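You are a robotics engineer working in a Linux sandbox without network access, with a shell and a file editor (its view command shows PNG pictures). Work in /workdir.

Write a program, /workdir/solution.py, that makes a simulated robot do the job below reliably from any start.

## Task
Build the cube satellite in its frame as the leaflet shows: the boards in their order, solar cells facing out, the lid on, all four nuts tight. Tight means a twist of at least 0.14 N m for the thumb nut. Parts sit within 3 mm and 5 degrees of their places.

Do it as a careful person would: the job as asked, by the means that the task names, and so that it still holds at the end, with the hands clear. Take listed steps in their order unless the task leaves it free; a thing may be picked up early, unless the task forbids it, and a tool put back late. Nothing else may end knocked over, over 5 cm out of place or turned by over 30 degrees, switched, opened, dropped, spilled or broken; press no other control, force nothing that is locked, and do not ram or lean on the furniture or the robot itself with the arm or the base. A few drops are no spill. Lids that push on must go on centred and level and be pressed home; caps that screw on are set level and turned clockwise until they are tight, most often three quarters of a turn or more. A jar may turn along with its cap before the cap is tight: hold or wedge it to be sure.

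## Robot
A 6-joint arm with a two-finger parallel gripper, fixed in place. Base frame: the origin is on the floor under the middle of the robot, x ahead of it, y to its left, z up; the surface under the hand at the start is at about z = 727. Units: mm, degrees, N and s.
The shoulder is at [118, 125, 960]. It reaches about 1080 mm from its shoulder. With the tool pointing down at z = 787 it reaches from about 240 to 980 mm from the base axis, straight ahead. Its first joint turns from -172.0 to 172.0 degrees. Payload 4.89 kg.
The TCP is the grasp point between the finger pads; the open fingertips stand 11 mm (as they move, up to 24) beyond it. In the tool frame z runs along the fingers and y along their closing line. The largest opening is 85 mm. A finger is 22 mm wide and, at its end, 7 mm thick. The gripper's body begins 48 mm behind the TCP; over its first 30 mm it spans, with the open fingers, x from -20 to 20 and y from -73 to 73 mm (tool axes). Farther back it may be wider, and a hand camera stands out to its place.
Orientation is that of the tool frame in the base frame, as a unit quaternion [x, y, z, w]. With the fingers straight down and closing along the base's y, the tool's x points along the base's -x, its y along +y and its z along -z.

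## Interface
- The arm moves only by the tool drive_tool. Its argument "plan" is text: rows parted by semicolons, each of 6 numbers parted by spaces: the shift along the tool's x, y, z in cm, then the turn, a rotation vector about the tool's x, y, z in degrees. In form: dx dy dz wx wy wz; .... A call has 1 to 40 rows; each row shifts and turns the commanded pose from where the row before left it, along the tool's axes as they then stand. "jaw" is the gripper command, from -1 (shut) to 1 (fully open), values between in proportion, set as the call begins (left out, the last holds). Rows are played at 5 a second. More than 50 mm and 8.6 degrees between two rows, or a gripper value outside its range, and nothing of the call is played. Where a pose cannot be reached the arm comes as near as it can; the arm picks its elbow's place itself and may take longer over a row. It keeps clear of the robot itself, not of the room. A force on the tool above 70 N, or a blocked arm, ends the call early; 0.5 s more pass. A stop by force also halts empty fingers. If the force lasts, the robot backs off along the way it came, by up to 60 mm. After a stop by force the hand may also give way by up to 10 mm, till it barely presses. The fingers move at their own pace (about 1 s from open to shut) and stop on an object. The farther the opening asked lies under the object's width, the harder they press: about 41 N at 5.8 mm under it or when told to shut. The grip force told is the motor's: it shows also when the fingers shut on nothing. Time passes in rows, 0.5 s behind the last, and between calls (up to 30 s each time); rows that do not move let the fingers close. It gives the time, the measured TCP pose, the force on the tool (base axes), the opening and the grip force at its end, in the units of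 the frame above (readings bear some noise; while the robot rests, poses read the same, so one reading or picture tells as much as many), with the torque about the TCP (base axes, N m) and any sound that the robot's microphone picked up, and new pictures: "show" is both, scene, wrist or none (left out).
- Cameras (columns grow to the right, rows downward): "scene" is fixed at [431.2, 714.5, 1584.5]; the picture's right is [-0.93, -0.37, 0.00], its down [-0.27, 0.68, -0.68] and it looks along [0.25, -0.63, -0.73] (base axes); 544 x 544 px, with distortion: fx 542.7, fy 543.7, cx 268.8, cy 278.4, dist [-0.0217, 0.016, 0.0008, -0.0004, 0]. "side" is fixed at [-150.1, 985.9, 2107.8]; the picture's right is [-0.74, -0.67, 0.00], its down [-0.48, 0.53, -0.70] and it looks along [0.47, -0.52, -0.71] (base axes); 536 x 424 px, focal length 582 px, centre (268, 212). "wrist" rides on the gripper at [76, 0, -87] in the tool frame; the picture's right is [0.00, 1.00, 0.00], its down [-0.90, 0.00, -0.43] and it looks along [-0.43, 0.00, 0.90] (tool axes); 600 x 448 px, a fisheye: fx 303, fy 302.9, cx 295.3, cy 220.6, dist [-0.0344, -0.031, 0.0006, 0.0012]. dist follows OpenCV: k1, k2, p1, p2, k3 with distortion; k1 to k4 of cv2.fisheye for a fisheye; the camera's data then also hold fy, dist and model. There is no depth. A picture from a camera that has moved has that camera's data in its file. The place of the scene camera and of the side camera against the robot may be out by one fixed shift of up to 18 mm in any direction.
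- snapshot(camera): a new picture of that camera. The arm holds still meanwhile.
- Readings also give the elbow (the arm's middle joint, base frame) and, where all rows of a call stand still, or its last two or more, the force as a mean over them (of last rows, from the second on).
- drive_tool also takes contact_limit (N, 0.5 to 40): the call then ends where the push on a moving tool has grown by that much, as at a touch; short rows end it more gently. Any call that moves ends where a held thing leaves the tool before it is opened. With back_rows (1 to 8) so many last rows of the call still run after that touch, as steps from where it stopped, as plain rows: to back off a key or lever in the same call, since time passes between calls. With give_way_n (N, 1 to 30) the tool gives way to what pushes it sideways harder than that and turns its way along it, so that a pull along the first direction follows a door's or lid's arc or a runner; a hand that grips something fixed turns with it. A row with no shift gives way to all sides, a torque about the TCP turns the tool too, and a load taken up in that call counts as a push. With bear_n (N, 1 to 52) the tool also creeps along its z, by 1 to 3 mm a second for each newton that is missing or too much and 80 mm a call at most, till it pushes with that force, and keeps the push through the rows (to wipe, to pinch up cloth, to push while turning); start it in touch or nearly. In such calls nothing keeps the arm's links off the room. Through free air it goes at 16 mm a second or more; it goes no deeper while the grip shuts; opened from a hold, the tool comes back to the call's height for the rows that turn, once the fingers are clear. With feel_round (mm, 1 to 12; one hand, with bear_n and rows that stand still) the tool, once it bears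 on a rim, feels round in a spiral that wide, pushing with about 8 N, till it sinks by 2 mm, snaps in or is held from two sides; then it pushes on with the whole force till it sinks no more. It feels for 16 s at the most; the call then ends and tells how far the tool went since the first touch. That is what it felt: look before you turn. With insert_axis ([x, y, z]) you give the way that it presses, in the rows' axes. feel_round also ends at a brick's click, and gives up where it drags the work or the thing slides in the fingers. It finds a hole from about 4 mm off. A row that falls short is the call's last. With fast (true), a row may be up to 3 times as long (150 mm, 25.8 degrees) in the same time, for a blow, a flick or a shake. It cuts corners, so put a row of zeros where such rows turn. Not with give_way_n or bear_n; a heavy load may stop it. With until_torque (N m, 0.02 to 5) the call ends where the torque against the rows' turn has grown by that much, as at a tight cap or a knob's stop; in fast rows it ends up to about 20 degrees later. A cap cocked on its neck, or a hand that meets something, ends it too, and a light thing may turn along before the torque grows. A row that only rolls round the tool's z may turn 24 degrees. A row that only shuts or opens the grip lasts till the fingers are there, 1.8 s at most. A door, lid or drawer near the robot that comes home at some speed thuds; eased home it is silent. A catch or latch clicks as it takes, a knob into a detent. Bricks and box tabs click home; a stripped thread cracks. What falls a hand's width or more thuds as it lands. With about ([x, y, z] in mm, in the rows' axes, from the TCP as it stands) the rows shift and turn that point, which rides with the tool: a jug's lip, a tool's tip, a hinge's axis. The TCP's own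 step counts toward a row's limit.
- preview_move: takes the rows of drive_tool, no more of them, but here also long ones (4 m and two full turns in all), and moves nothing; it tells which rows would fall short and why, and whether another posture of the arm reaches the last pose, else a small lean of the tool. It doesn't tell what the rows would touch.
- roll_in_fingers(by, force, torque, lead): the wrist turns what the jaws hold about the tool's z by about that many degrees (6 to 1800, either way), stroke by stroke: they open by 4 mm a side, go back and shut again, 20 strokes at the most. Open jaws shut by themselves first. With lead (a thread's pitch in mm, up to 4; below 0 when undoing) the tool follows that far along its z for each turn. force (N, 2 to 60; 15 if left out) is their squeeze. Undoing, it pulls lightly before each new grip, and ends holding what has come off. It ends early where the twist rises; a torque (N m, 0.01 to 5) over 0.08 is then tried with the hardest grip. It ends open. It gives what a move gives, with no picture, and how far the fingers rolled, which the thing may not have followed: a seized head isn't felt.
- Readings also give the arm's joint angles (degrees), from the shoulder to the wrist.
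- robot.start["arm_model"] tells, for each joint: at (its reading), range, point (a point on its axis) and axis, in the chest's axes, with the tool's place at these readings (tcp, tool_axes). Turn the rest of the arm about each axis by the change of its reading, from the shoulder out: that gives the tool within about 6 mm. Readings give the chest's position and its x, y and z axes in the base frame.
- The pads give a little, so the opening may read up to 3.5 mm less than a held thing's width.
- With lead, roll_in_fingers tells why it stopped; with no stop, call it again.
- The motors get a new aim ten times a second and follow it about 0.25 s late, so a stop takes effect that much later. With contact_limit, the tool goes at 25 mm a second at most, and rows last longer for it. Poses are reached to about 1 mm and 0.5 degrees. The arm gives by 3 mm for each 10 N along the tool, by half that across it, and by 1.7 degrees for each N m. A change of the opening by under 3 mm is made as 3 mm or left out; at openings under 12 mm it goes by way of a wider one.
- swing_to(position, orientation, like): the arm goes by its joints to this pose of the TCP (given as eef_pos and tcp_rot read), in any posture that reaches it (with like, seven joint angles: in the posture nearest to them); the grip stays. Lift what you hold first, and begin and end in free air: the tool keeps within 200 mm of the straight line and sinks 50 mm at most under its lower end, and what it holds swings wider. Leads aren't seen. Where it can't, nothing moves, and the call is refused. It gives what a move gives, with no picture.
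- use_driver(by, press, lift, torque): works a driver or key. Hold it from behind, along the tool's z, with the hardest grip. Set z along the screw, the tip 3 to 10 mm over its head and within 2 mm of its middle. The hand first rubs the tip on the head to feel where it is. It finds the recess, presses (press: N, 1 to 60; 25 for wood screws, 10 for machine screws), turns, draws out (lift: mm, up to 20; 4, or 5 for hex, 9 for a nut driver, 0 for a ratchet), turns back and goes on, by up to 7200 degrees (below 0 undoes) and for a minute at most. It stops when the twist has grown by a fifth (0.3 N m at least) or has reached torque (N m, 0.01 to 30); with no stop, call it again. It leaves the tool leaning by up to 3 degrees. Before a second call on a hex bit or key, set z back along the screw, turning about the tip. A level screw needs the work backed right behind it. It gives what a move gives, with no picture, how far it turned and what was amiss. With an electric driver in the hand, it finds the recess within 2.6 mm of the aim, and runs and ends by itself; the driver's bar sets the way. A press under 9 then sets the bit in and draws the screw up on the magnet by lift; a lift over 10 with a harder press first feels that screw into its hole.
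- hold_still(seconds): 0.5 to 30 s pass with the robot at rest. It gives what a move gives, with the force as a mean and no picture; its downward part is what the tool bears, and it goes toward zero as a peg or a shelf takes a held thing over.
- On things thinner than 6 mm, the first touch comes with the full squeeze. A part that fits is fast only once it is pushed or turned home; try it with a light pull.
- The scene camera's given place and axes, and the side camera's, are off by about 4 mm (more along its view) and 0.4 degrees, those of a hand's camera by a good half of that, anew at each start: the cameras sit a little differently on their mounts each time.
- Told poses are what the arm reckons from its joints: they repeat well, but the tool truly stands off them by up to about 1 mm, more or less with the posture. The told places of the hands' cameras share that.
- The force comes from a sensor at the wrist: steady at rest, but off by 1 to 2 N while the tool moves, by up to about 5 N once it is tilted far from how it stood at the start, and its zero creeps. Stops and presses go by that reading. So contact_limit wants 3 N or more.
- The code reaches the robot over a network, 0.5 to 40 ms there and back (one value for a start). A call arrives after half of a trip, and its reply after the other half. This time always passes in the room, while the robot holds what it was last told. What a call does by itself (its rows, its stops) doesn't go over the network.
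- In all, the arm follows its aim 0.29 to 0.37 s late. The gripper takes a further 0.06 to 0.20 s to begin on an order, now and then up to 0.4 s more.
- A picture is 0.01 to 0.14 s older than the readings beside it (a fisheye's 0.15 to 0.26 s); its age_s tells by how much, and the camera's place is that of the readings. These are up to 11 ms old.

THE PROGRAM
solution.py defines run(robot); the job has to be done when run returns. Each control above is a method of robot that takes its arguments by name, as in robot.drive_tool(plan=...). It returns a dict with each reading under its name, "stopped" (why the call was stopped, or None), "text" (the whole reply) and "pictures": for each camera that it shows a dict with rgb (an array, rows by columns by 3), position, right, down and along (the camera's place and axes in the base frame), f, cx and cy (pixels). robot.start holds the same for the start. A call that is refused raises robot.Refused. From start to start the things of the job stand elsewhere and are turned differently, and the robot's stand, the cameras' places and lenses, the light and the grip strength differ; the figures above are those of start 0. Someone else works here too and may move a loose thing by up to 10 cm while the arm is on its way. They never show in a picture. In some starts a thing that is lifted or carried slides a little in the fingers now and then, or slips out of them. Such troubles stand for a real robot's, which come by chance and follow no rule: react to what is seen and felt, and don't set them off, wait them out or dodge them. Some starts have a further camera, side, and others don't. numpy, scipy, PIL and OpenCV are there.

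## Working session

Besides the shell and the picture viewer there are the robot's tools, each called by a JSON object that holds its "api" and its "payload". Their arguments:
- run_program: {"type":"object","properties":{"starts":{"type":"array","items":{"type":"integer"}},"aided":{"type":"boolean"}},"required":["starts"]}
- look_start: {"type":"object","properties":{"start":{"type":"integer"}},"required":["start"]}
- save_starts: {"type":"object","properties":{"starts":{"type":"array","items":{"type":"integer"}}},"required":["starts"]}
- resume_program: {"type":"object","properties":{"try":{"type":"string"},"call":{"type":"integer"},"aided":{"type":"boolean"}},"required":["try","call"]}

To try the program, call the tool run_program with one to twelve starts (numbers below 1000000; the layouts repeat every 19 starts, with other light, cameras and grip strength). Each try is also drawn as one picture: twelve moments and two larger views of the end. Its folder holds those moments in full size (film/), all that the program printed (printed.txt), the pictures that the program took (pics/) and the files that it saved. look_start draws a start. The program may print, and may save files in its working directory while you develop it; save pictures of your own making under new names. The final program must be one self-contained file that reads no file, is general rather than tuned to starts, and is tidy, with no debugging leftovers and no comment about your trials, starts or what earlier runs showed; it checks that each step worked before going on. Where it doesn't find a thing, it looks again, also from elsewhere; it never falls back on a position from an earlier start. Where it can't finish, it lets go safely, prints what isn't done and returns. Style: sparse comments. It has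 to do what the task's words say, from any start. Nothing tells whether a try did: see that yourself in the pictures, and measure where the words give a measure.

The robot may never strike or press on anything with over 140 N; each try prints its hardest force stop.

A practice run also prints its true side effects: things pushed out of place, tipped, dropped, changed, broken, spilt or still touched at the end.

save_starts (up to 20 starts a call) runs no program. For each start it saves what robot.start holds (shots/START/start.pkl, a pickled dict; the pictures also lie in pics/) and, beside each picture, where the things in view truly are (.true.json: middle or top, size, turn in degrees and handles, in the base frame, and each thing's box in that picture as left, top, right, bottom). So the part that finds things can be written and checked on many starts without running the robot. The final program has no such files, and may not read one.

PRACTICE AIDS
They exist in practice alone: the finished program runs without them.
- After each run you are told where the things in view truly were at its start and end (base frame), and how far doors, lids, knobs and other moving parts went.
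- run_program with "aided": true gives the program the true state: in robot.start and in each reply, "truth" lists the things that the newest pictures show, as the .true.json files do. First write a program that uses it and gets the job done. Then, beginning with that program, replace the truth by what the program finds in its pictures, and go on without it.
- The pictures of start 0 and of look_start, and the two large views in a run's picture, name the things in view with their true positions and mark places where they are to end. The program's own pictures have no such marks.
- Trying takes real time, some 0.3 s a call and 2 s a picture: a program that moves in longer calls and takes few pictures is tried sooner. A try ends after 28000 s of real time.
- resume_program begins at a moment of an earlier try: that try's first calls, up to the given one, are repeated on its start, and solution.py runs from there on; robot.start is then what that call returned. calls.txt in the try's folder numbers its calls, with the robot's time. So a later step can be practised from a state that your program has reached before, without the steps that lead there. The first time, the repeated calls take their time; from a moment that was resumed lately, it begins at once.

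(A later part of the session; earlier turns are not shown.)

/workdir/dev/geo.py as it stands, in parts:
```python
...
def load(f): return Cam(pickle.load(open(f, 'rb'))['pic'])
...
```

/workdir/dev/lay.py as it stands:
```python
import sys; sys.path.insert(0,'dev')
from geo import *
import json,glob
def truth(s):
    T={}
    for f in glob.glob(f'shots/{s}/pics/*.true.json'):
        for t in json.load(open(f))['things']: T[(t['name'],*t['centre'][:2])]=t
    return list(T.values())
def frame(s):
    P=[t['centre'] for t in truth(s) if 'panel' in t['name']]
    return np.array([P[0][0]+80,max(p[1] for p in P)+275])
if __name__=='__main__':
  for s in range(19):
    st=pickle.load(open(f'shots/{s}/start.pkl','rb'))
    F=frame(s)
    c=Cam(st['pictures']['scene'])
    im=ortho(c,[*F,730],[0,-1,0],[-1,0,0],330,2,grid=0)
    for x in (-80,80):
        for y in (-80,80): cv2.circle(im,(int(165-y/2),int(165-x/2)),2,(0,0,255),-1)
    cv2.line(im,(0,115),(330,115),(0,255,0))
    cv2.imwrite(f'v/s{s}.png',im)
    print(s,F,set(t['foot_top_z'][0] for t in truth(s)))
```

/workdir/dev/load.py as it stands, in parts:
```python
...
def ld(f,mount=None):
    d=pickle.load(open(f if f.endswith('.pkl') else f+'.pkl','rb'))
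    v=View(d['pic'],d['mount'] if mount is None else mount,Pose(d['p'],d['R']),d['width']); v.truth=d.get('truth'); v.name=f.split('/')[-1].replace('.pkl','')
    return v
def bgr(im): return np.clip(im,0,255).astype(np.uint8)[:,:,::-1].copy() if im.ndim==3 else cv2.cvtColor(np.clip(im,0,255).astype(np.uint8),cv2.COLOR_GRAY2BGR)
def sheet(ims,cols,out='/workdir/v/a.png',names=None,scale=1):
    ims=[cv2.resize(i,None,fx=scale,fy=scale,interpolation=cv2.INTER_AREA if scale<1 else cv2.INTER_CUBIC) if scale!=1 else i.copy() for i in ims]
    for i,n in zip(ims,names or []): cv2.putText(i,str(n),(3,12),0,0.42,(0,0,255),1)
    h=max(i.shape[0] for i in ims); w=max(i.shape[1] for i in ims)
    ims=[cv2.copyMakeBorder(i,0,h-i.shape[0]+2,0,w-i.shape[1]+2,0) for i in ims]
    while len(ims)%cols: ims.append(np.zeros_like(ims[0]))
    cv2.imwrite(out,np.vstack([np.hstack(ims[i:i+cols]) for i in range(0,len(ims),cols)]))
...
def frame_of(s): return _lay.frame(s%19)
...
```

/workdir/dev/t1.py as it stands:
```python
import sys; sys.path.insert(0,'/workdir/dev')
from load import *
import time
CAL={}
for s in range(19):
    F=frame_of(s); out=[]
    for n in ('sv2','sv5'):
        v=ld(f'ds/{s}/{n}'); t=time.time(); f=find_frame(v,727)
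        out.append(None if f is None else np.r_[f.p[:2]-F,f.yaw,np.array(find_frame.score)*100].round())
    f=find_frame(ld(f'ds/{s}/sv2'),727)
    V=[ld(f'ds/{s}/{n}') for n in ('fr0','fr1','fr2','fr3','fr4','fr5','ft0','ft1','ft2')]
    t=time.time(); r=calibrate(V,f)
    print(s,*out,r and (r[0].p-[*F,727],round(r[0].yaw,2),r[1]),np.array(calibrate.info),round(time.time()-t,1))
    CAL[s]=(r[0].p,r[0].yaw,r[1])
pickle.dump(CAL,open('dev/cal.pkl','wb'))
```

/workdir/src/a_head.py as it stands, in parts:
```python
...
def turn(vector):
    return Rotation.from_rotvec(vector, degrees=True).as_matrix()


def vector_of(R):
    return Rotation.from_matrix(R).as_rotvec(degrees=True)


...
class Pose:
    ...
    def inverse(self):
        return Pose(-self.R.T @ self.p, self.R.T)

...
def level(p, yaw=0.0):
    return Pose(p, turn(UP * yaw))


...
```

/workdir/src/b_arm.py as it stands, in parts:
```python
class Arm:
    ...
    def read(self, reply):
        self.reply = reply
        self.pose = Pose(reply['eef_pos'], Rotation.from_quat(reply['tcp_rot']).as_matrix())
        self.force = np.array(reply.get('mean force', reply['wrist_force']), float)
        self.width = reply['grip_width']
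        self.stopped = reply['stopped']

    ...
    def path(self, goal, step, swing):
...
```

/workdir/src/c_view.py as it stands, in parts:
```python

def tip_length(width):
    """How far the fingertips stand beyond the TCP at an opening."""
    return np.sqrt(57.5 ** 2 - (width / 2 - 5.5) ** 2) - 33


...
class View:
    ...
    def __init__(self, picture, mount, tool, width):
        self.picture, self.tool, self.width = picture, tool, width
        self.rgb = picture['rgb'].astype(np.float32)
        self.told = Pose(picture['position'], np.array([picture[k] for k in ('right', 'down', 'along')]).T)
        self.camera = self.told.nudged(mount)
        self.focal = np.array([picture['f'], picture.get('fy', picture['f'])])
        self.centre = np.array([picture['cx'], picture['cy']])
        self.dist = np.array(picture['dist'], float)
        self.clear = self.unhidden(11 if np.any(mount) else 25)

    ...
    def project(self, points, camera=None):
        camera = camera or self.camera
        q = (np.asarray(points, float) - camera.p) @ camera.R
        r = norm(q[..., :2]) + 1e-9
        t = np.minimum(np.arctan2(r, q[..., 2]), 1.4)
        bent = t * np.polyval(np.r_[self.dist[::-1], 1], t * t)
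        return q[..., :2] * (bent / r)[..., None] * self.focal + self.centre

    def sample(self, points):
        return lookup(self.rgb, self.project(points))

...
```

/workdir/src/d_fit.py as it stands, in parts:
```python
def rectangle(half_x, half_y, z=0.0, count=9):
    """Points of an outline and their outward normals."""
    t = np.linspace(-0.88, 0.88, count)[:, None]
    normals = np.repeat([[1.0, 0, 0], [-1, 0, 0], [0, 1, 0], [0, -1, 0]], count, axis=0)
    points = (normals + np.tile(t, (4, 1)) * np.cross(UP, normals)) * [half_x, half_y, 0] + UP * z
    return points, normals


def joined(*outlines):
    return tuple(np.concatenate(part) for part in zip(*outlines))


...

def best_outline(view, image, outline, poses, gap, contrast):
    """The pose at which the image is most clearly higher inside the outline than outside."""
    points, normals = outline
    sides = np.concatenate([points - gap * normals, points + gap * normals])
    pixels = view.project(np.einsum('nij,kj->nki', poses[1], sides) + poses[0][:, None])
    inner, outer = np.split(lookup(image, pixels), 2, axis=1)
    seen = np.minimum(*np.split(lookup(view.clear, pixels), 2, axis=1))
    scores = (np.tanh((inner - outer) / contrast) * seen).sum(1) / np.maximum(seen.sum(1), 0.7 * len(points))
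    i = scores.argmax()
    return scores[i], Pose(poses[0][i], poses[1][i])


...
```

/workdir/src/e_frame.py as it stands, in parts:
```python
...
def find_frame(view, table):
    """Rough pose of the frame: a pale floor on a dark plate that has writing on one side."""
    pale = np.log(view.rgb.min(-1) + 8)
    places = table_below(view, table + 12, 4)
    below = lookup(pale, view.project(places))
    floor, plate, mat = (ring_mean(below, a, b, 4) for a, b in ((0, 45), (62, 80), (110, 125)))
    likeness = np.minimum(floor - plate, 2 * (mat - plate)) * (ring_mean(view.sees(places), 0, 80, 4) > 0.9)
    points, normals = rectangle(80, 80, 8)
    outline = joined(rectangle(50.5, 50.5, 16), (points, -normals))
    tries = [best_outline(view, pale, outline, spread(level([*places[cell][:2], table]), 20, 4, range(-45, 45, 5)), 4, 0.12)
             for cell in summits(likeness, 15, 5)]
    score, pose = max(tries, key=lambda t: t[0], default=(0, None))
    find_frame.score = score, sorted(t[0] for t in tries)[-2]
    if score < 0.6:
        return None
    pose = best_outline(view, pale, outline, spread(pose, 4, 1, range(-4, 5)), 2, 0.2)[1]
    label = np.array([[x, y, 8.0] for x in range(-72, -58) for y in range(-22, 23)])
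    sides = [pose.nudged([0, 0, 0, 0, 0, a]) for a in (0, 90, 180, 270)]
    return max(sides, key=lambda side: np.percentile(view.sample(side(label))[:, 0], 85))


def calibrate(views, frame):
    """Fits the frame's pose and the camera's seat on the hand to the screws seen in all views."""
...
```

View /workdir/v/a.png

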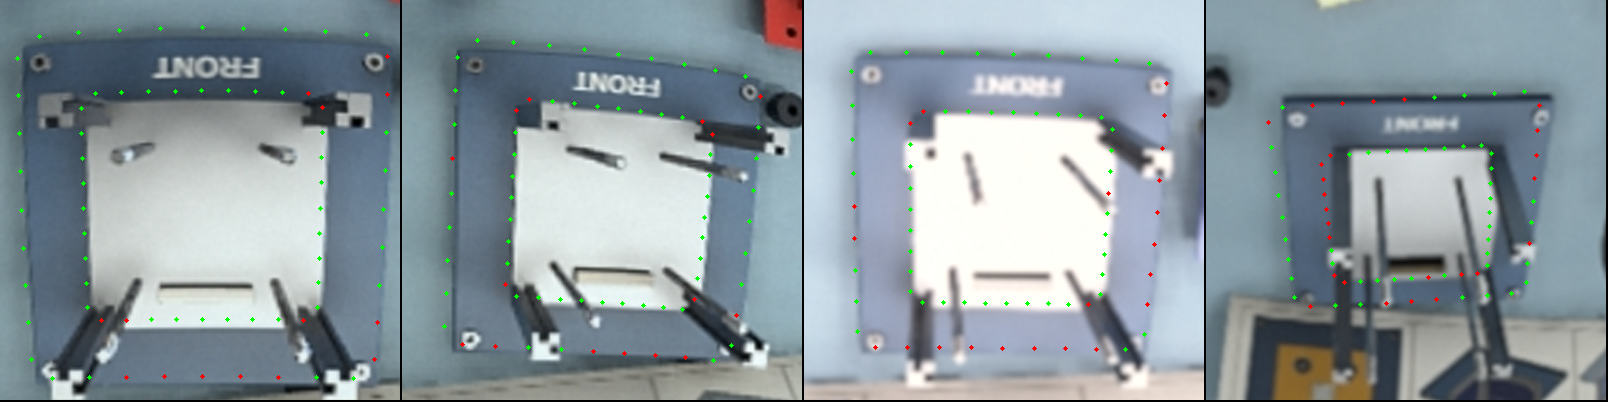

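```bash
cd /workdir; sed -i 's/if score < 0.6:/if score < 0.45:/; s/table\]), 20, 4, range(-45, 45, 5)), 4, 0.12)/table]), 30, 5, range(-45, 45, 5)), 4, 0.1)/; s/spread(pose, 4, 1, range(-4, 5)), 2, 0.2)/spread(pose, 7, 1, range(-6, 7)), 2, 0.2)/' src/e_frame.py; sed -i "s/for n in ('sv2','sv5')/for n in ('sv5','fr5')/; s/f=find_frame(ld(f'ds\/{s}\/sv2'),727)/f=find_frame(ld(f'ds\/{s}\/fr5'),727)/" dev/t1.py; python3 dev/t1.py | sed 's/array//g; s/np.float64//g; s/  */ /g' | cut -c1-190
```

```text
0 None [-2. 2. 0. 66. 42.] (([-1.08, 1.05, 0.38]), (-0.18), ([-0.07, -1.63, 3.55, -0.14, -0.15, 0.03])) [29. 0.13 28. ] 0.4
1 [ 4. -4. -2. 47. 45.] [-1. -3. 0. 64. 36.] (([0.89, 0.72, 0.99]), (-0.22), ([ 1.88, -0.84, 4.28, -0.21, 0.25, 0.06])) [30. 0.13 30. ] 0.4
2 [ -2. -11. 0. 49. 43.] [-1. -1. 0. 72. 38.] (([-1.02, -0.33, 0.3 ]), (-0.11), ([ 0.61, -0.81, 1.55, -0.07, -0.02, 0.19])) [30. 0.21 30. ] 0.4
3 [ 0. -2. 0. 51. 31.] [-0. -2. 0. 82. 33.] (([-0.56, 1.88, 0.77]), (0.39), ([ 0.7 , -2.07, 4.54, -0.02, 0.66, -0.21])) [30. 0.18 30. ] 0.4
4 [ 19. -437. -174. 54. 47.] [ 1. 1. 0. 56. 37.] (([0.04, 0.32, 0.68]), (-0.37), ([-0.31, 0.79, -1.51, -0.08, -0.04, 0.3 ])) [30. 0.18 29. ] 0.5
5 [-3. -2. -4. 58. 41.] [-0. -2. 0. 70. 39.] (([-1.76, -1.36, 1.09]), (-0.2), ([ 1. , 1.02, -2.17, 0.04, -0.15, 0.03])) [31. 0.21 31. ] 0.4
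6 [-3. -1. -1. 61. 46.] [ 3. -2. 0. 74. 40.] (([0.26, 1.07, 0.6 ]), (0.09), ([ 1.58, -1.61, -3.6 , -0.01, 0.09, -0.19])) [31. 0.24 31. ] 0.4
7 [-1. 1. 0. 65. 38.] [ 1. 1. 0. 78. 32.] (([1.37, 0.91, 1.4 ]), (-0.25), ([ 0.88, -0.76, -0.61, -0.15, -0.15, -0.06])) [31. 0.14 31. ] 0.4
8 [ 1. 1. 11. 54. 41.] [12. 0. 0. 68. 43.] None [31. 0.14 31. ] 0.1Traceback (most recent call last):
  File "/workdir/dev/t1.py", line 14, in <module>
    CAL[s]=(r[0].p,r[0].yaw,r[1])
            ~^^^
TypeError: 'NoneType' object is not subscriptable
```

```bash
cd /workdir; python3 - <<'E'
s=open('/workdir/src/d_fit.py').read()
s=s.replace("""def best_outline(view, image, outline, poses, gap, contrast):
    \"\"\"The pose at which the image is most clearly higher inside the outline than outside.\"\"\"
    points, normals = outline
    sides = np.concatenate([points - gap * normals, points + gap * normals])
""","""def best_outline(view, image, outline, poses, gaps, contrast):
    \"\"\"The pose at which the image is most clearly higher inside the outline than outside.\"\"\"
    points, normals = outline
    sides = np.concatenate([points + side * gap * normals for side in (-1, 1) for gap in gaps])
""").replace("0.7 * len(points))","0.7 * seen.shape[1])")
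open('/workdir/src/d_fit.py','w').write(s)
s=open('/workdir/src/e_frame.py').read()
s=s.replace("range(-45, 45, 5)), 4, 0.1)","range(-45, 45, 5)), (3, 7), 0.15)").replace("range(-6, 7)), 2, 0.2)","range(-6, 7)), (1.5, 4), 0.3)")
s=s.replace("    outline = joined(rectangle(50.5, 50.5, 16), (points, -normals))","    outline = joined(rectangle(50.5, 50.5, 16, 12), (points, -normals))").replace("rectangle(80, 80, 8)","rectangle(80, 80, 8, 6)")
open('/workdir/src/e_frame.py','w').write(s)
E
python3 dev/t1.py | sed 's/array//g; s/np.float64//g; s/  */ /g' | cut -c1-190
```

```text
0 [ 1. 7. -7. 49. 31.] [-3. 2. 1. 67. 35.] (([-1.08, 1.05, 0.38]), (-0.18), ([-0.07, -1.63, 3.55, -0.14, -0.15, 0.03])) [29. 0.13 28. ] 0.4
1 None [-1. -3. 1. 66. 37.] (([0.89, 0.72, 0.99]), (-0.22), ([ 1.88, -0.84, 4.28, -0.21, 0.25, 0.06])) [30. 0.13 30. ] 0.4
2 [ 2. 0. -11. 48. 45.] [-2. -1. 0. 76. 39.] (([-1.02, -0.33, 0.3 ]), (-0.11), ([ 0.61, -0.81, 1.55, -0.07, -0.02, 0.19])) [30. 0.21 30. ] 0.4
3 [ 4. -4. 6. 49. 28.] [-0. -2. 0. 73. 32.] (([-0.56, 1.88, 0.77]), (0.39), ([ 0.7 , -2.07, 4.53, -0.02, 0.66, -0.21])) [30. 0.18 30. ] 0.4
4 [ 18. -435. -166. 54. 50.] [-0. 0. 1. 67. 34.] (([0.04, 0.32, 0.68]), (-0.37), ([-0.31, 0.79, -1.51, -0.08, -0.04, 0.3 ])) [30. 0.18 29. ] 0.5
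5 [-2. -1. -4. 61. 40.] [-1. -1. -0. 69. 38.] (([-1.76, -1.36, 1.09]), (-0.2), ([ 1. , 1.02, -2.17, 0.04, -0.15, 0.03])) [31. 0.21 31. ] 0.4
6 [-3. 0. -2. 54. 45.] [ 2. -1. 1. 74. 40.] (([0.26, 1.07, 0.6 ]), (0.09), ([ 1.58, -1.61, -3.6 , -0.01, 0.09, -0.19])) [31. 0.24 31. ] 0.4
7 [ 1. 2. -6. 55. 37.] [ 0. 2. -0. 74. 28.] (([1.37, 0.91, 1.4 ]), (-0.25), ([ 0.88, -0.76, -0.61, -0.15, -0.15, -0.06])) [31. 0.14 31. ] 0.4
8 [-5. -1. 0. 62. 37.] [-0. 1. 0. 70. 38.] (([-1.84, 0.23, 0.5 ]), (-0.19), ([-1.58, 1.08, -3.62, 0.04, 0.1 , 0.18])) [31. 0.19 31. ] 0.4
9 [ 4. 2. 11. 59. 40.] [ 2. 0. 0. 67. 42.] (([1.27, 0.68, 1.34]), (0.04), ([ 1.09, -0.27, -2.01, -0. , -0.01, -0.17])) [30. 0.29 24. ] 0.4
10 [-2. -4. 5. 45. 40.] [ 0. 1. 0. 63. 37.] (([ 0.84, 1.8 , -0.03]), (0.04), ([ 0.31, 1.07, -2.08, -0.05, 0.12, 0.03])) [31. 0.23 30. ] 0.4
11 [-34. -30. -92. 54. 49.] [-1. 0. 1. 74. 45.] (([ 1.01, -0.72, 0.17]), (0.12), ([-1.99, 0.15, 1.77, -0.13, 0.12, 0.12])) [30. 0.21 30. ] 0.4
12 [-0. 0. -5. 63. 41.] [-2. -2. 0. 73. 35.] (([-1.44, -0.19, 0.78]), (0.1), ([ 0.71, -1.1 , 1.06, -0.14, 0.12, 0.07])) [30. 0.16 30. ] 0.4
13 [121. -6. -93. 57. 54.] [-2. -1. 0. 75. 30.] (([1.1 , 0.6 , 0.66]), (0.06), ([ 2.96, -0.59, 2.19, -0.24, -0.04, -0.22])) [31. 0.14 31. ] 0.4
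14 [-1. 3. -0. 57. 48.] [-1. 2. 1. 75. 37.] (([0.04, 0.81, 0.3 ]), (-0.06), ([-0.55, -0.8 , 0.12, -0.02, -0.02, 0.11])) [30. 0.2 30. ] 0.4
15 None [-0. 1. 1. 74. 40.] (([-0.37, 0.38, 0.77]), (-0.0), ([-0.39, -0.06, -2.8 , -0.15, 0.12, 0.14])) [30. 0.17 30. ] 0.4
16 [-3. 3. -6. 46. 39.] [-4. -1. 4. 68. 35.] (([-0.3 , -1.71, 1.62]), (-0.12), ([-0.81, 1.4 , 0.82, -0.14, 0.09, 0.33])) [31. 0.21 30. ] 0.4
17 [-7. 3. -1. 49. 36.] [-3. 1. 1. 76. 37.] (([ 1.07, -1.12, 1.09]), (-0.15), ([-1.03, 1.85, 0.56, -0.26, -0.06, -0.2 ])) [30. 0.18 28. ] 0.4
18 [ 0. -10. 9. 46. 29.] [-2. -2. 0. 75. 36.] (([ 1.4 , -1.71, 1.56]), (-0.39), ([ 0.33, 2.88, 0.5 , -0.13, 0.15, 0.18])) [30. 0.17 30. ] 0.4
```

```bash
cd /workdir; cat >> dev/load.py <<'E'
CAL=pickle.load(open('/workdir/dev/cal.pkl','rb'))
def ldc(s,n): return ld(f'/workdir/ds/{s}/{n}',CAL[s][2])
def fpose(s): return level(CAL[s][0],CAL[s][1])
E
cat > dev/t2.py <<'E'
import sys; sys.path.insert(0,'/workdir/dev')
from load import *
def fingers(v):
    res=[]
    for sg in (1,-1):
        # tip edge of the front face, then the far (inner) lower edge of the pad
        t=np.arange(-4,4,.1)
        P=np.array([[[11,sg*y,11+d] for d in t] for y in np.linspace(44,48,5)])
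        g=np.abs(ndimage.gaussian_filter1d(v.sample(v.tool(P)).mean((0,2)),4,order=1)); res.append(t[g.argmax()])
        P=np.array([[[x,sg*(42.5+d),11] for d in t] for x in np.linspace(-8,8,9)])
        g=np.abs(ndimage.gaussian_filter1d(v.sample(v.tool(P)).mean((0,2)),4,order=1)); res.append(sg*t[g.argmax()])
    return res
if __name__=='__main__':
  A=[]
  for s in range(19):
    r=np.median([fingers(ldc(s,n)) for n in ('sv0','sv1','sv3','sv4','rk1','rk2','fr1','fr3','thumb0_a','thumb1_a')],0)
    A.append([(r[0]+r[2])/2,(r[1]+r[3])/2,r[0]-r[2],r[1]-r[3]]); print(s,np.array(A[-1]),end='; ')
  print(np.mean(A,0),np.std(A,0))
E
python3 dev/t2.py
```

```text
0 [-2.95  1.33 -0.5   1.15]; 1 [-2.55  1.08  0.4   0.65]; 2 [-2.65 -0.35 -0.5   0.7 ]; 3 [-2.47  1.5   1.05  0.6 ]; 4 [-2.92  0.68 -0.45  0.65]; 5 [-2.52 -0.03 -0.75  1.25]; 6 [-2.7   1.38 -0.8   0.45]; 7 [-0.9  1.1 -1.6  0.6]; 8 [-1.72  0.33 -0.55  0.75]; 9 [-1.6  1.1 -0.7  0.4]; 10 [-2.27  1.5  -1.75  0.7 ]; 11 [-0.45 -0.68 -3.6   0.75]; 12 [-2.1  -0.12  0.    0.85]; 13 [-1.87  0.88 -0.75  0.55]; 14 [-2.57  1.03 -0.05  0.25]; 15 [-2.82  1.1  -0.75  0.5 ]; 16 [-3.4  -1.35  0.    1.1 ]; 17 [-1.92 -0.38  1.75  0.95]; 18 [-2.67 -1.   -1.25  0.4 ]; [-2.27  0.48 -0.57  0.7 ] [0.71 0.87 1.08 0.26]
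```

```bash
cd /workdir; python3 - <<'E'
import sys; sys.path.insert(0,'/workdir/dev')
from load import *
from t2 import fingers
for s in (3,16):
  for n in ('sv0','sv3','fr0','fr1','fr2','fr3','fr4','fr5','ft0','ft1','ft2'):
    v=ldc(s,n); rel=v.tool.inverse()@v.told
    print(s,n,rel.p,vector_of(rel.R),np.array(fingers(v)))
v=ldc(3,'sv3'); v2=ldc(16,'sv3')
ims=[]
for v in (v,v2):
    im=cv2.resize(bgr(v.rgb),None,fx=2.7,fy=2.7,interpolation=cv2.INTER_CUBIC)
    for sg in (1,-1):
        for p in ([11,42.5,11],[-11,42.5,11],[11,49.5,11],[11,42.5,-26.5],[-11,42.5,-26.5]):
            cv2.circle(im,tuple(((v.project(v.tool(np.array(p)*[1,sg,1]))+.5)*2.7).astype(int)),2,(0,0,255),-1)
    ims.append(im[680:1100])
sheet(ims,1)
E
```

```text
3 sv0 [ 76.5   1.2 -87.1] [-20.11 -19.96  88.41] [-2.3  1.8 -3.   1.4]
3 sv3 [ 76.5   1.2 -87.4] [-20.1  -19.95  88.39] [-2.6  2.  -3.   1.2]
3 fr0 [ 76.5   1.  -87.3] [-20.1  -19.97  88.4 ] [-2.5  1.7 -3.   1. ]
3 fr1 [ 77.1   -0.65 -87.4 ] [-19.95 -19.9   88.46] [-1.2 -0.2 -1.7 -0.8]
3 fr2 [ 75.24  -1.58 -87.41] [-19.86 -20.03  88.39] [-3.3 -1.4 -3.5 -2. ]
3 fr3 [ 74.2    1.04 -87.3 ] [-20.   -20.16  88.4 ] [1.9 1.3 1.7 0.6]
3 fr4 [ 74.35  -0.62 -87.28] [-19.89 -20.02  88.42] [ 2.7 -0.5  1.4 -1. ]
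3 fr5 [ 76.25   1.61 -87.41] [-20.09 -20.01  88.47] [-3.1  2.2 -0.1  1.5]
3 ft0 [ 76.5    1.27 -86.73] [-20.1  -19.9   88.42] [-1.8  1.8 -2.3  1.6]
3 ft1 [ 76.22   1.09 -88.05] [-20.04 -20.05  88.47] [-3.4  1.8  2.5  3.5]
3 ft2 [ 76.45   1.26 -87.31] [-20.05 -20.06  88.43] [-2.6  1.7  3.4  1.3]
16 sv0 [ 75.4   -1.75 -87.1 ] [-19.94 -20.    88.41] [-3.5 -1.2 -3.5 -2.1]
16 sv3 [ 75.91  -1.22 -87.3 ] [-19.86 -20.07  88.5 ] [-3.4 -0.8 -3.4 -2. ]
16 fr0 [ 75.7   -1.45 -87.19] [-19.98 -19.96  88.48] [-3.5 -0.8 -3.5 -1.9]
16 fr1 [ 74.58   0.09 -87.21] [-20.03 -20.06  88.49] [-1.4 -3.5  3.  -0.5]
16 fr2 [ 75.54   0.83 -87.22] [-20.11 -19.97  88.39] [-3.5  1.8 -3.5  0.5]
16 fr3 [ 76.73   0.17 -87.23] [-19.87 -19.99  88.48] [-2.6  0.6 -2.3 -0.4]
16 fr4 [ 76.31   1.01 -87.15] [-20.05 -20.02  88.48] [-0.7  1.6 -3.1  0.6]
16 fr5 [ 75.72  -1.45 -87.25] [-19.94 -20.    88.44] [-3.5 -0.9 -3.5 -2. ]
16 ft0 [ 75.93  -0.93 -88.12] [-19.95 -20.07  88.47] [ 1.8 -0.1 -3.6 -2.1]
16 ft1 [ 75.79  -1.35 -86.69] [-19.93 -20.03  88.47] [-3.3 -1.  -3.3 -1.7]
16 ft2 [ 75.61  -1.08 -86.98] [-19.91 -20.07  88.4 ] [-3.2 -0.7 -3.5 -1.8]
```

View /workdir/v/a.png

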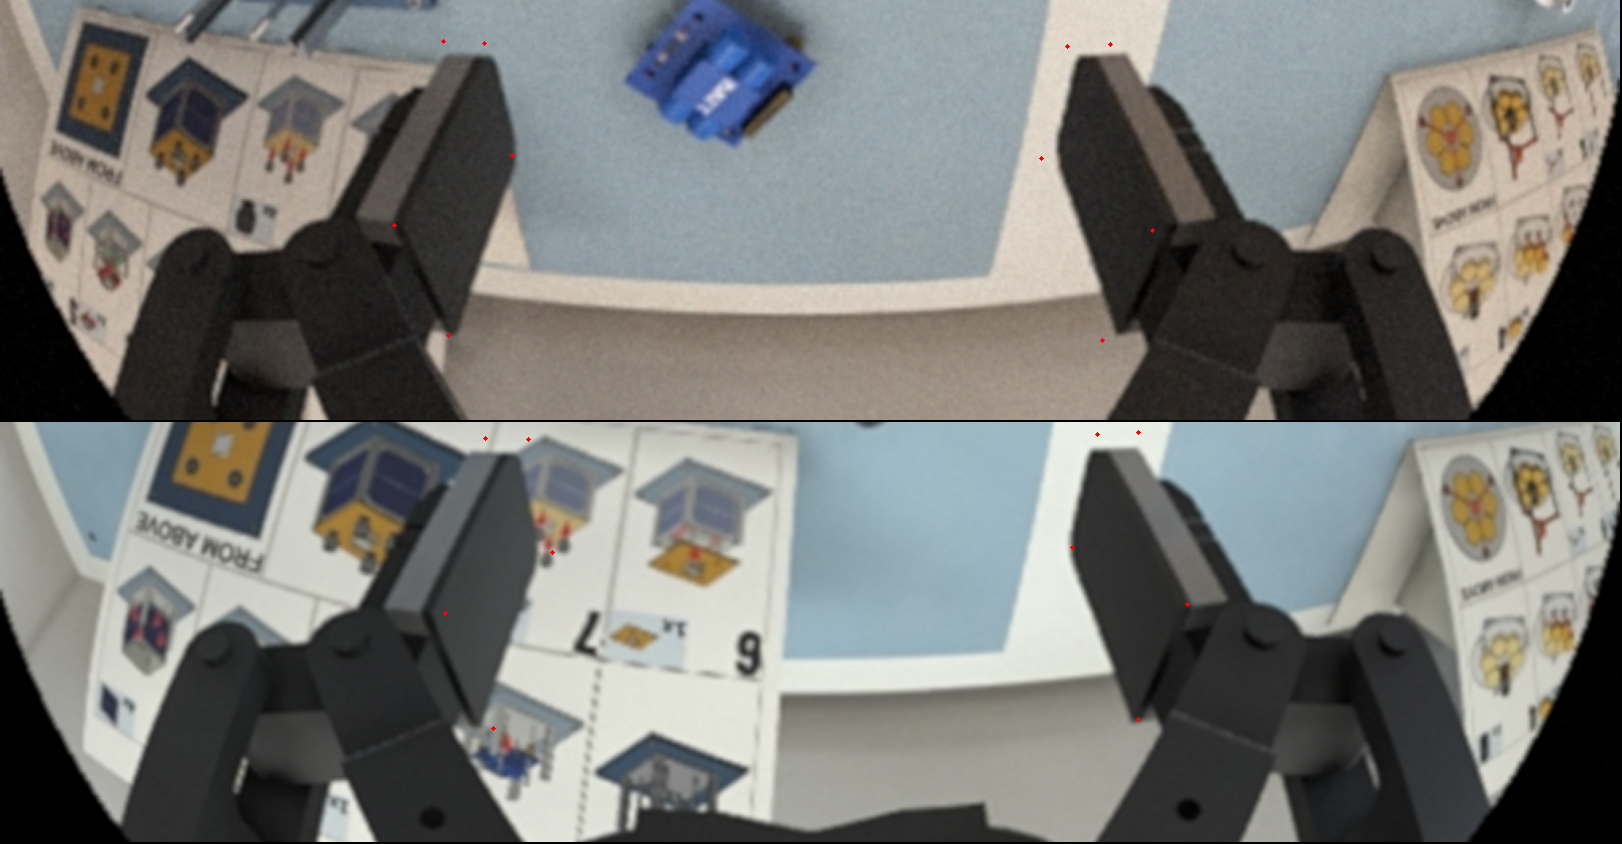

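```bash
cd /workdir; python3 - <<'E'
s=open('/workdir/src/c_view.py').read()
s=s.replace("""        self.told = Pose(picture['position'], np.array([picture[k] for k in ('right', 'down', 'along')]).T)
""","""        axes = np.array([picture[k] for k in ('right', 'down', 'along')]).T
        self.told = Pose(tool(LENS), axes)
""")
s=s.replace('''

def tip_length''','''

LENS = np.array([76.0, 0.0, -87.0])


def tip_length''',1)
open('/workdir/src/c_view.py','w').write(s)
E
python3 dev/t1.py | sed 's/array//g; s/np.float64//g; s/  */ /g' | sed 's/\].*(((/ /; s/^\([0-9]*\).*((/\1 /' | cut -c1-190; python3 dev/t2.py; python3 - <<'E'
import sys; sys.path.insert(0,'/workdir/dev')
from load import *
v=ldc(3,'ft0'); print(v.picture['right'],v.picture['position'],v.picture['age_s'])
for s in range(19):
    E=[np.array(ldc(s,n).picture['position'])-ldc(s,n).told.p for n in ('sv0','sv3','fr0','fr1','fr2','fr3','rk1')]; print(s,np.mean(E,0),np.std(E,0),end=';')
E
```

```text
0 [-0.55, -0.17, 0.26]), (-0.08), ([-0.3 , -1.3 , 3.53, -0.14, -0.08, -0.05])) [29. 0.18 28. ] 0.4
1 [ 0.18, -0.42, 1.12]), (-0.36), ([ 1.98, -0.21, 4.19, -0.17, 0.2 , 0.2 ])) [30. 0.17 30. ] 0.5
2 [-0.24, 0.23, -0.05]), (0.09), ([ 0.36, -0.75, 1.75, -0.11, 0.05, 0.01])) [30. 0.18 30. ] 0.4
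3 [0.27, 0.58, 0.74]), (0.01), ([ 1.43, -1.75, 4.43, -0.06, 0.45, 0.12])) [30. 0.18 30. ] 0.4
4 [ 0.52, -0.49, -0.03]), (-0.14), ([-0.63, 1.02, -0.96, -0.05, 0.06, 0.11])) [30. 0.18 30. ] 0.5
5 [-0.49, -0.92, 0.13]), (-0.12), ([ 0.7 , 0.67, -1.43, -0.01, -0.08, -0.03])) [31. 0.21 31. ] 0.4
6 [-0.48, 0. , 0.34]), (0.0), ([ 1.73, -1.14, -3.41, 0.06, 0.05, -0.12])) [31. 0.21 31. ] 0.4
7 [0.52, 0.15, 1.51]), (0.06), ([ 0.47, -0.09, -0.75, -0.12, -0.01, -0.33])) [31. 0.19 29. ] 0.4
8 [-0.57, -0.22, -0. ]), (-0.18), ([-1.51, 1.35, -3.15, 0.06, 0.07, 0.15])) [31. 0.22 31. ] 0.4
9 [ 0.68, -0.36, 0.56]), (-0.03), ([ 0.94, -0.69, -1.51, -0.08, 0. , -0.07])) [31. 0.23 30. ] 0.4
10 [ 0.4 , 0.33, -0.32]), (0.04), ([ 0.32, 1.23, -2.09, -0.09, 0.1 , 0.01])) [31. 0.19 29. ] 0.4
11 [ 0.12, -0.04, -0.35]), (-0.05), ([-1.77, 0.21, 2.05, -0.16, 0.01, 0.27])) [30. 0.22 30. ] 0.4
12 [-0.41, 0.24, 0.52]), (0.07), ([ 0.57, -0.81, 1.12, -0.12, 0.14, 0.1 ])) [30. 0.18 30. ] 0.4
13 [ 0.06, -0.2 , -0.15]), (0.07), ([ 2.77, -0.55, 2.86, -0.23, -0.02, -0.23])) [31. 0.19 30. ] 0.4
14 [-0.02, -0.24, 0.65]), (0.01), ([-0.56, -0.27, -0.46, -0.03, -0. , 0.04])) [30. 0.25 29. ] 0.4
15 [ 0.16, -0.5 , 0.91]), (0.16), ([-0.65, 0.31, -2.94, -0.16, 0.18, -0.01])) [30. 0.14 30. ] 0.4
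16 [-0.3 , -0.58, 1.22]), (-0.19), ([-0.57, 1.64, 1.05, -0.12, 0.02, 0.38])) [31. 0.22 29. ] 0.5
17 [-0.01, -0.53, 0.71]), (-0.05), ([-0.97, 1.86, 0.74, -0.29, -0.05, -0.29])) [30. 0.18 30. ] 0.4
18 [ 0.54, -0.93, 1.13]), (-0.13), ([ 0.2 , 2.75, 0.89, -0.18, 0.21, -0.06])) [30. 0.2 30. ] 0.4
0 [-3.4   0.05  0.    0.9 ]; 1 [-3.45  0.07 -0.1   0.65]; 2 [-3.07  0.25  0.05  0.4 ]; 3 [-3.35  0.43 -0.1   0.55]; 4 [-3.12 -0.07 -0.15  0.05]; 5 [-3.12  0.23 -0.25  0.35]; 6 [-2.57  0.4  -0.15  0.4 ]; 7 [-3.55  0.25  0.1   0.7 ]; 8 [-3.1   0.13 -0.4   0.25]; 9 [-2.45  0.05  0.3  -0.3 ]; 10 [-3.25  0.25  0.1   0.5 ]; 11 [-3.15  0.15 -0.1   0.3 ]; 12 [-3.07  0.1   0.05  0.6 ]; 13 [-2.42  0.1   0.25 -0.2 ]; 14 [-3.2   0.15  0.    0.7 ]; 15 [-3.5  0.2  0.   0.6]; 16 [-3.4   0.02  0.    0.75]; 17 [-3.25  0.25 -0.1   0.7 ]; 18 [-2.72 -0.1   0.05 -0.1 ]; [-3.11  0.15 -0.02  0.41] [0.33 0.13 0.16 0.33]
[0.   0.9  0.43] [788.7 -39.5 977.6] 0.181
0 [-0.34  1.24  0.3 ] [0.33 0.17 0.1 ];1 [0.73 1.06 0.22] [0.16 0.25 0.14];2 [-0.6  -0.54  0.18] [0.28 0.15 0.12];3 [-0.71  1.3   0.31] [0.29 0.27 0.1 ];4 [-0.41  0.89  0.15] [0.2  0.19 0.12];5 [-1.13 -0.43  0.29] [0.27 0.16 0.23];6 [0.82 1.03 0.2 ] [0.23 0.23 0.06];7 [1.07 0.75 0.34] [0.31 0.35 0.15];8 [-1.21  0.36  0.17] [0.29 0.2  0.12];9 [0.69 1.06 0.25] [0.19 0.18 0.15];10 [0.62 1.45 0.35] [0.2  0.24 0.12];11 [ 1.11 -0.78  0.4 ] [0.34 0.24 0.13];12 [-0.92 -0.39  0.29] [0.22 0.17 0.14];13 [1.29 0.76 0.28] [0.34 0.17 0.17];14 [0.14 1.09 0.31] [0.2  0.16 0.21];15 [-0.43  0.87  0.23] [0.29 0.2  0.09];16 [ 0.15 -1.26  0.22] [0.25 0.31 0.06];17 [ 1.2  -0.62  0.28] [0.25 0.23 0.15];18 [ 0.98 -0.74  0.15] [0.31 0.19 0.21];
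```

```bash
cd /workdir; python3 - <<'E'
import sys; sys.path.insert(0,'/workdir/dev')
from load import *
v=ldc(3,'ft0'); print(list(v.picture['right']),list(v.picture['position']))
N=('fr0','fr1','fr2','fr3','fr4','fr5','ft0','ft1','ft2')
rel=[vector_of(ldc(s,n).tool.R.T@ldc(s,n).told.R) for s in range(19) for n in N]; print(np.mean(rel,0).tolist(),np.std(rel,0))
Rn=turn(np.mean(rel,0)); print(Rn.round(4).tolist())
for mode in (0,1,2):
  out=[]
  for s in range(19):
    V=[ld(f'ds/{s}/{n}') for n in N]
    if mode>0:
        for v in V: v.told=Pose(v.tool.p+v.told.R@Rn.T@LENS,v.told.R)
    if mode==2:
        e=np.mean([v.picture['position']-v.told.p for v in V],0); E=np.std([v.picture['position']-v.told.p for v in V],0)
        for v in V: v.told=Pose(v.picture['position']-e,v.told.R)
    r=calibrate(V,fpose(s)); out.append([calibrate.info[1],r[0].yaw,*(r[0].p-[*frame_of(s),727])])
  print(mode,np.mean(out,0)*10,np.std(out,0)*10)
print(E)
E
```

```text
[np.float64(0.0002), np.float64(0.9048), np.float64(0.4259)] [np.float64(788.7), np.float64(-39.5), np.float64(977.6)]
[-19.985421235525546, -19.98806281315137, 88.38782539604112] [0.07 0.08 0.06]
[[-0.0002, -0.9027, -0.4303], [1.0, -0.0001, -0.0001], [-0.0, -0.4303, 0.9027]]
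0 [ 1.95 -0.45  0.21 -2.15  4.68] [0.23 1.21 3.98 3.99 5.37]
1 [ 1.75 -0.44  0.21 -1.86  5.02] [0.26 1.33 3.62 3.57 4.48]
2 [ 1.88 -0.73 -0.91 -1.77  5.05] [0.4  1.84 3.51 3.62 4.86]
[0.3  0.15 0.15]
```

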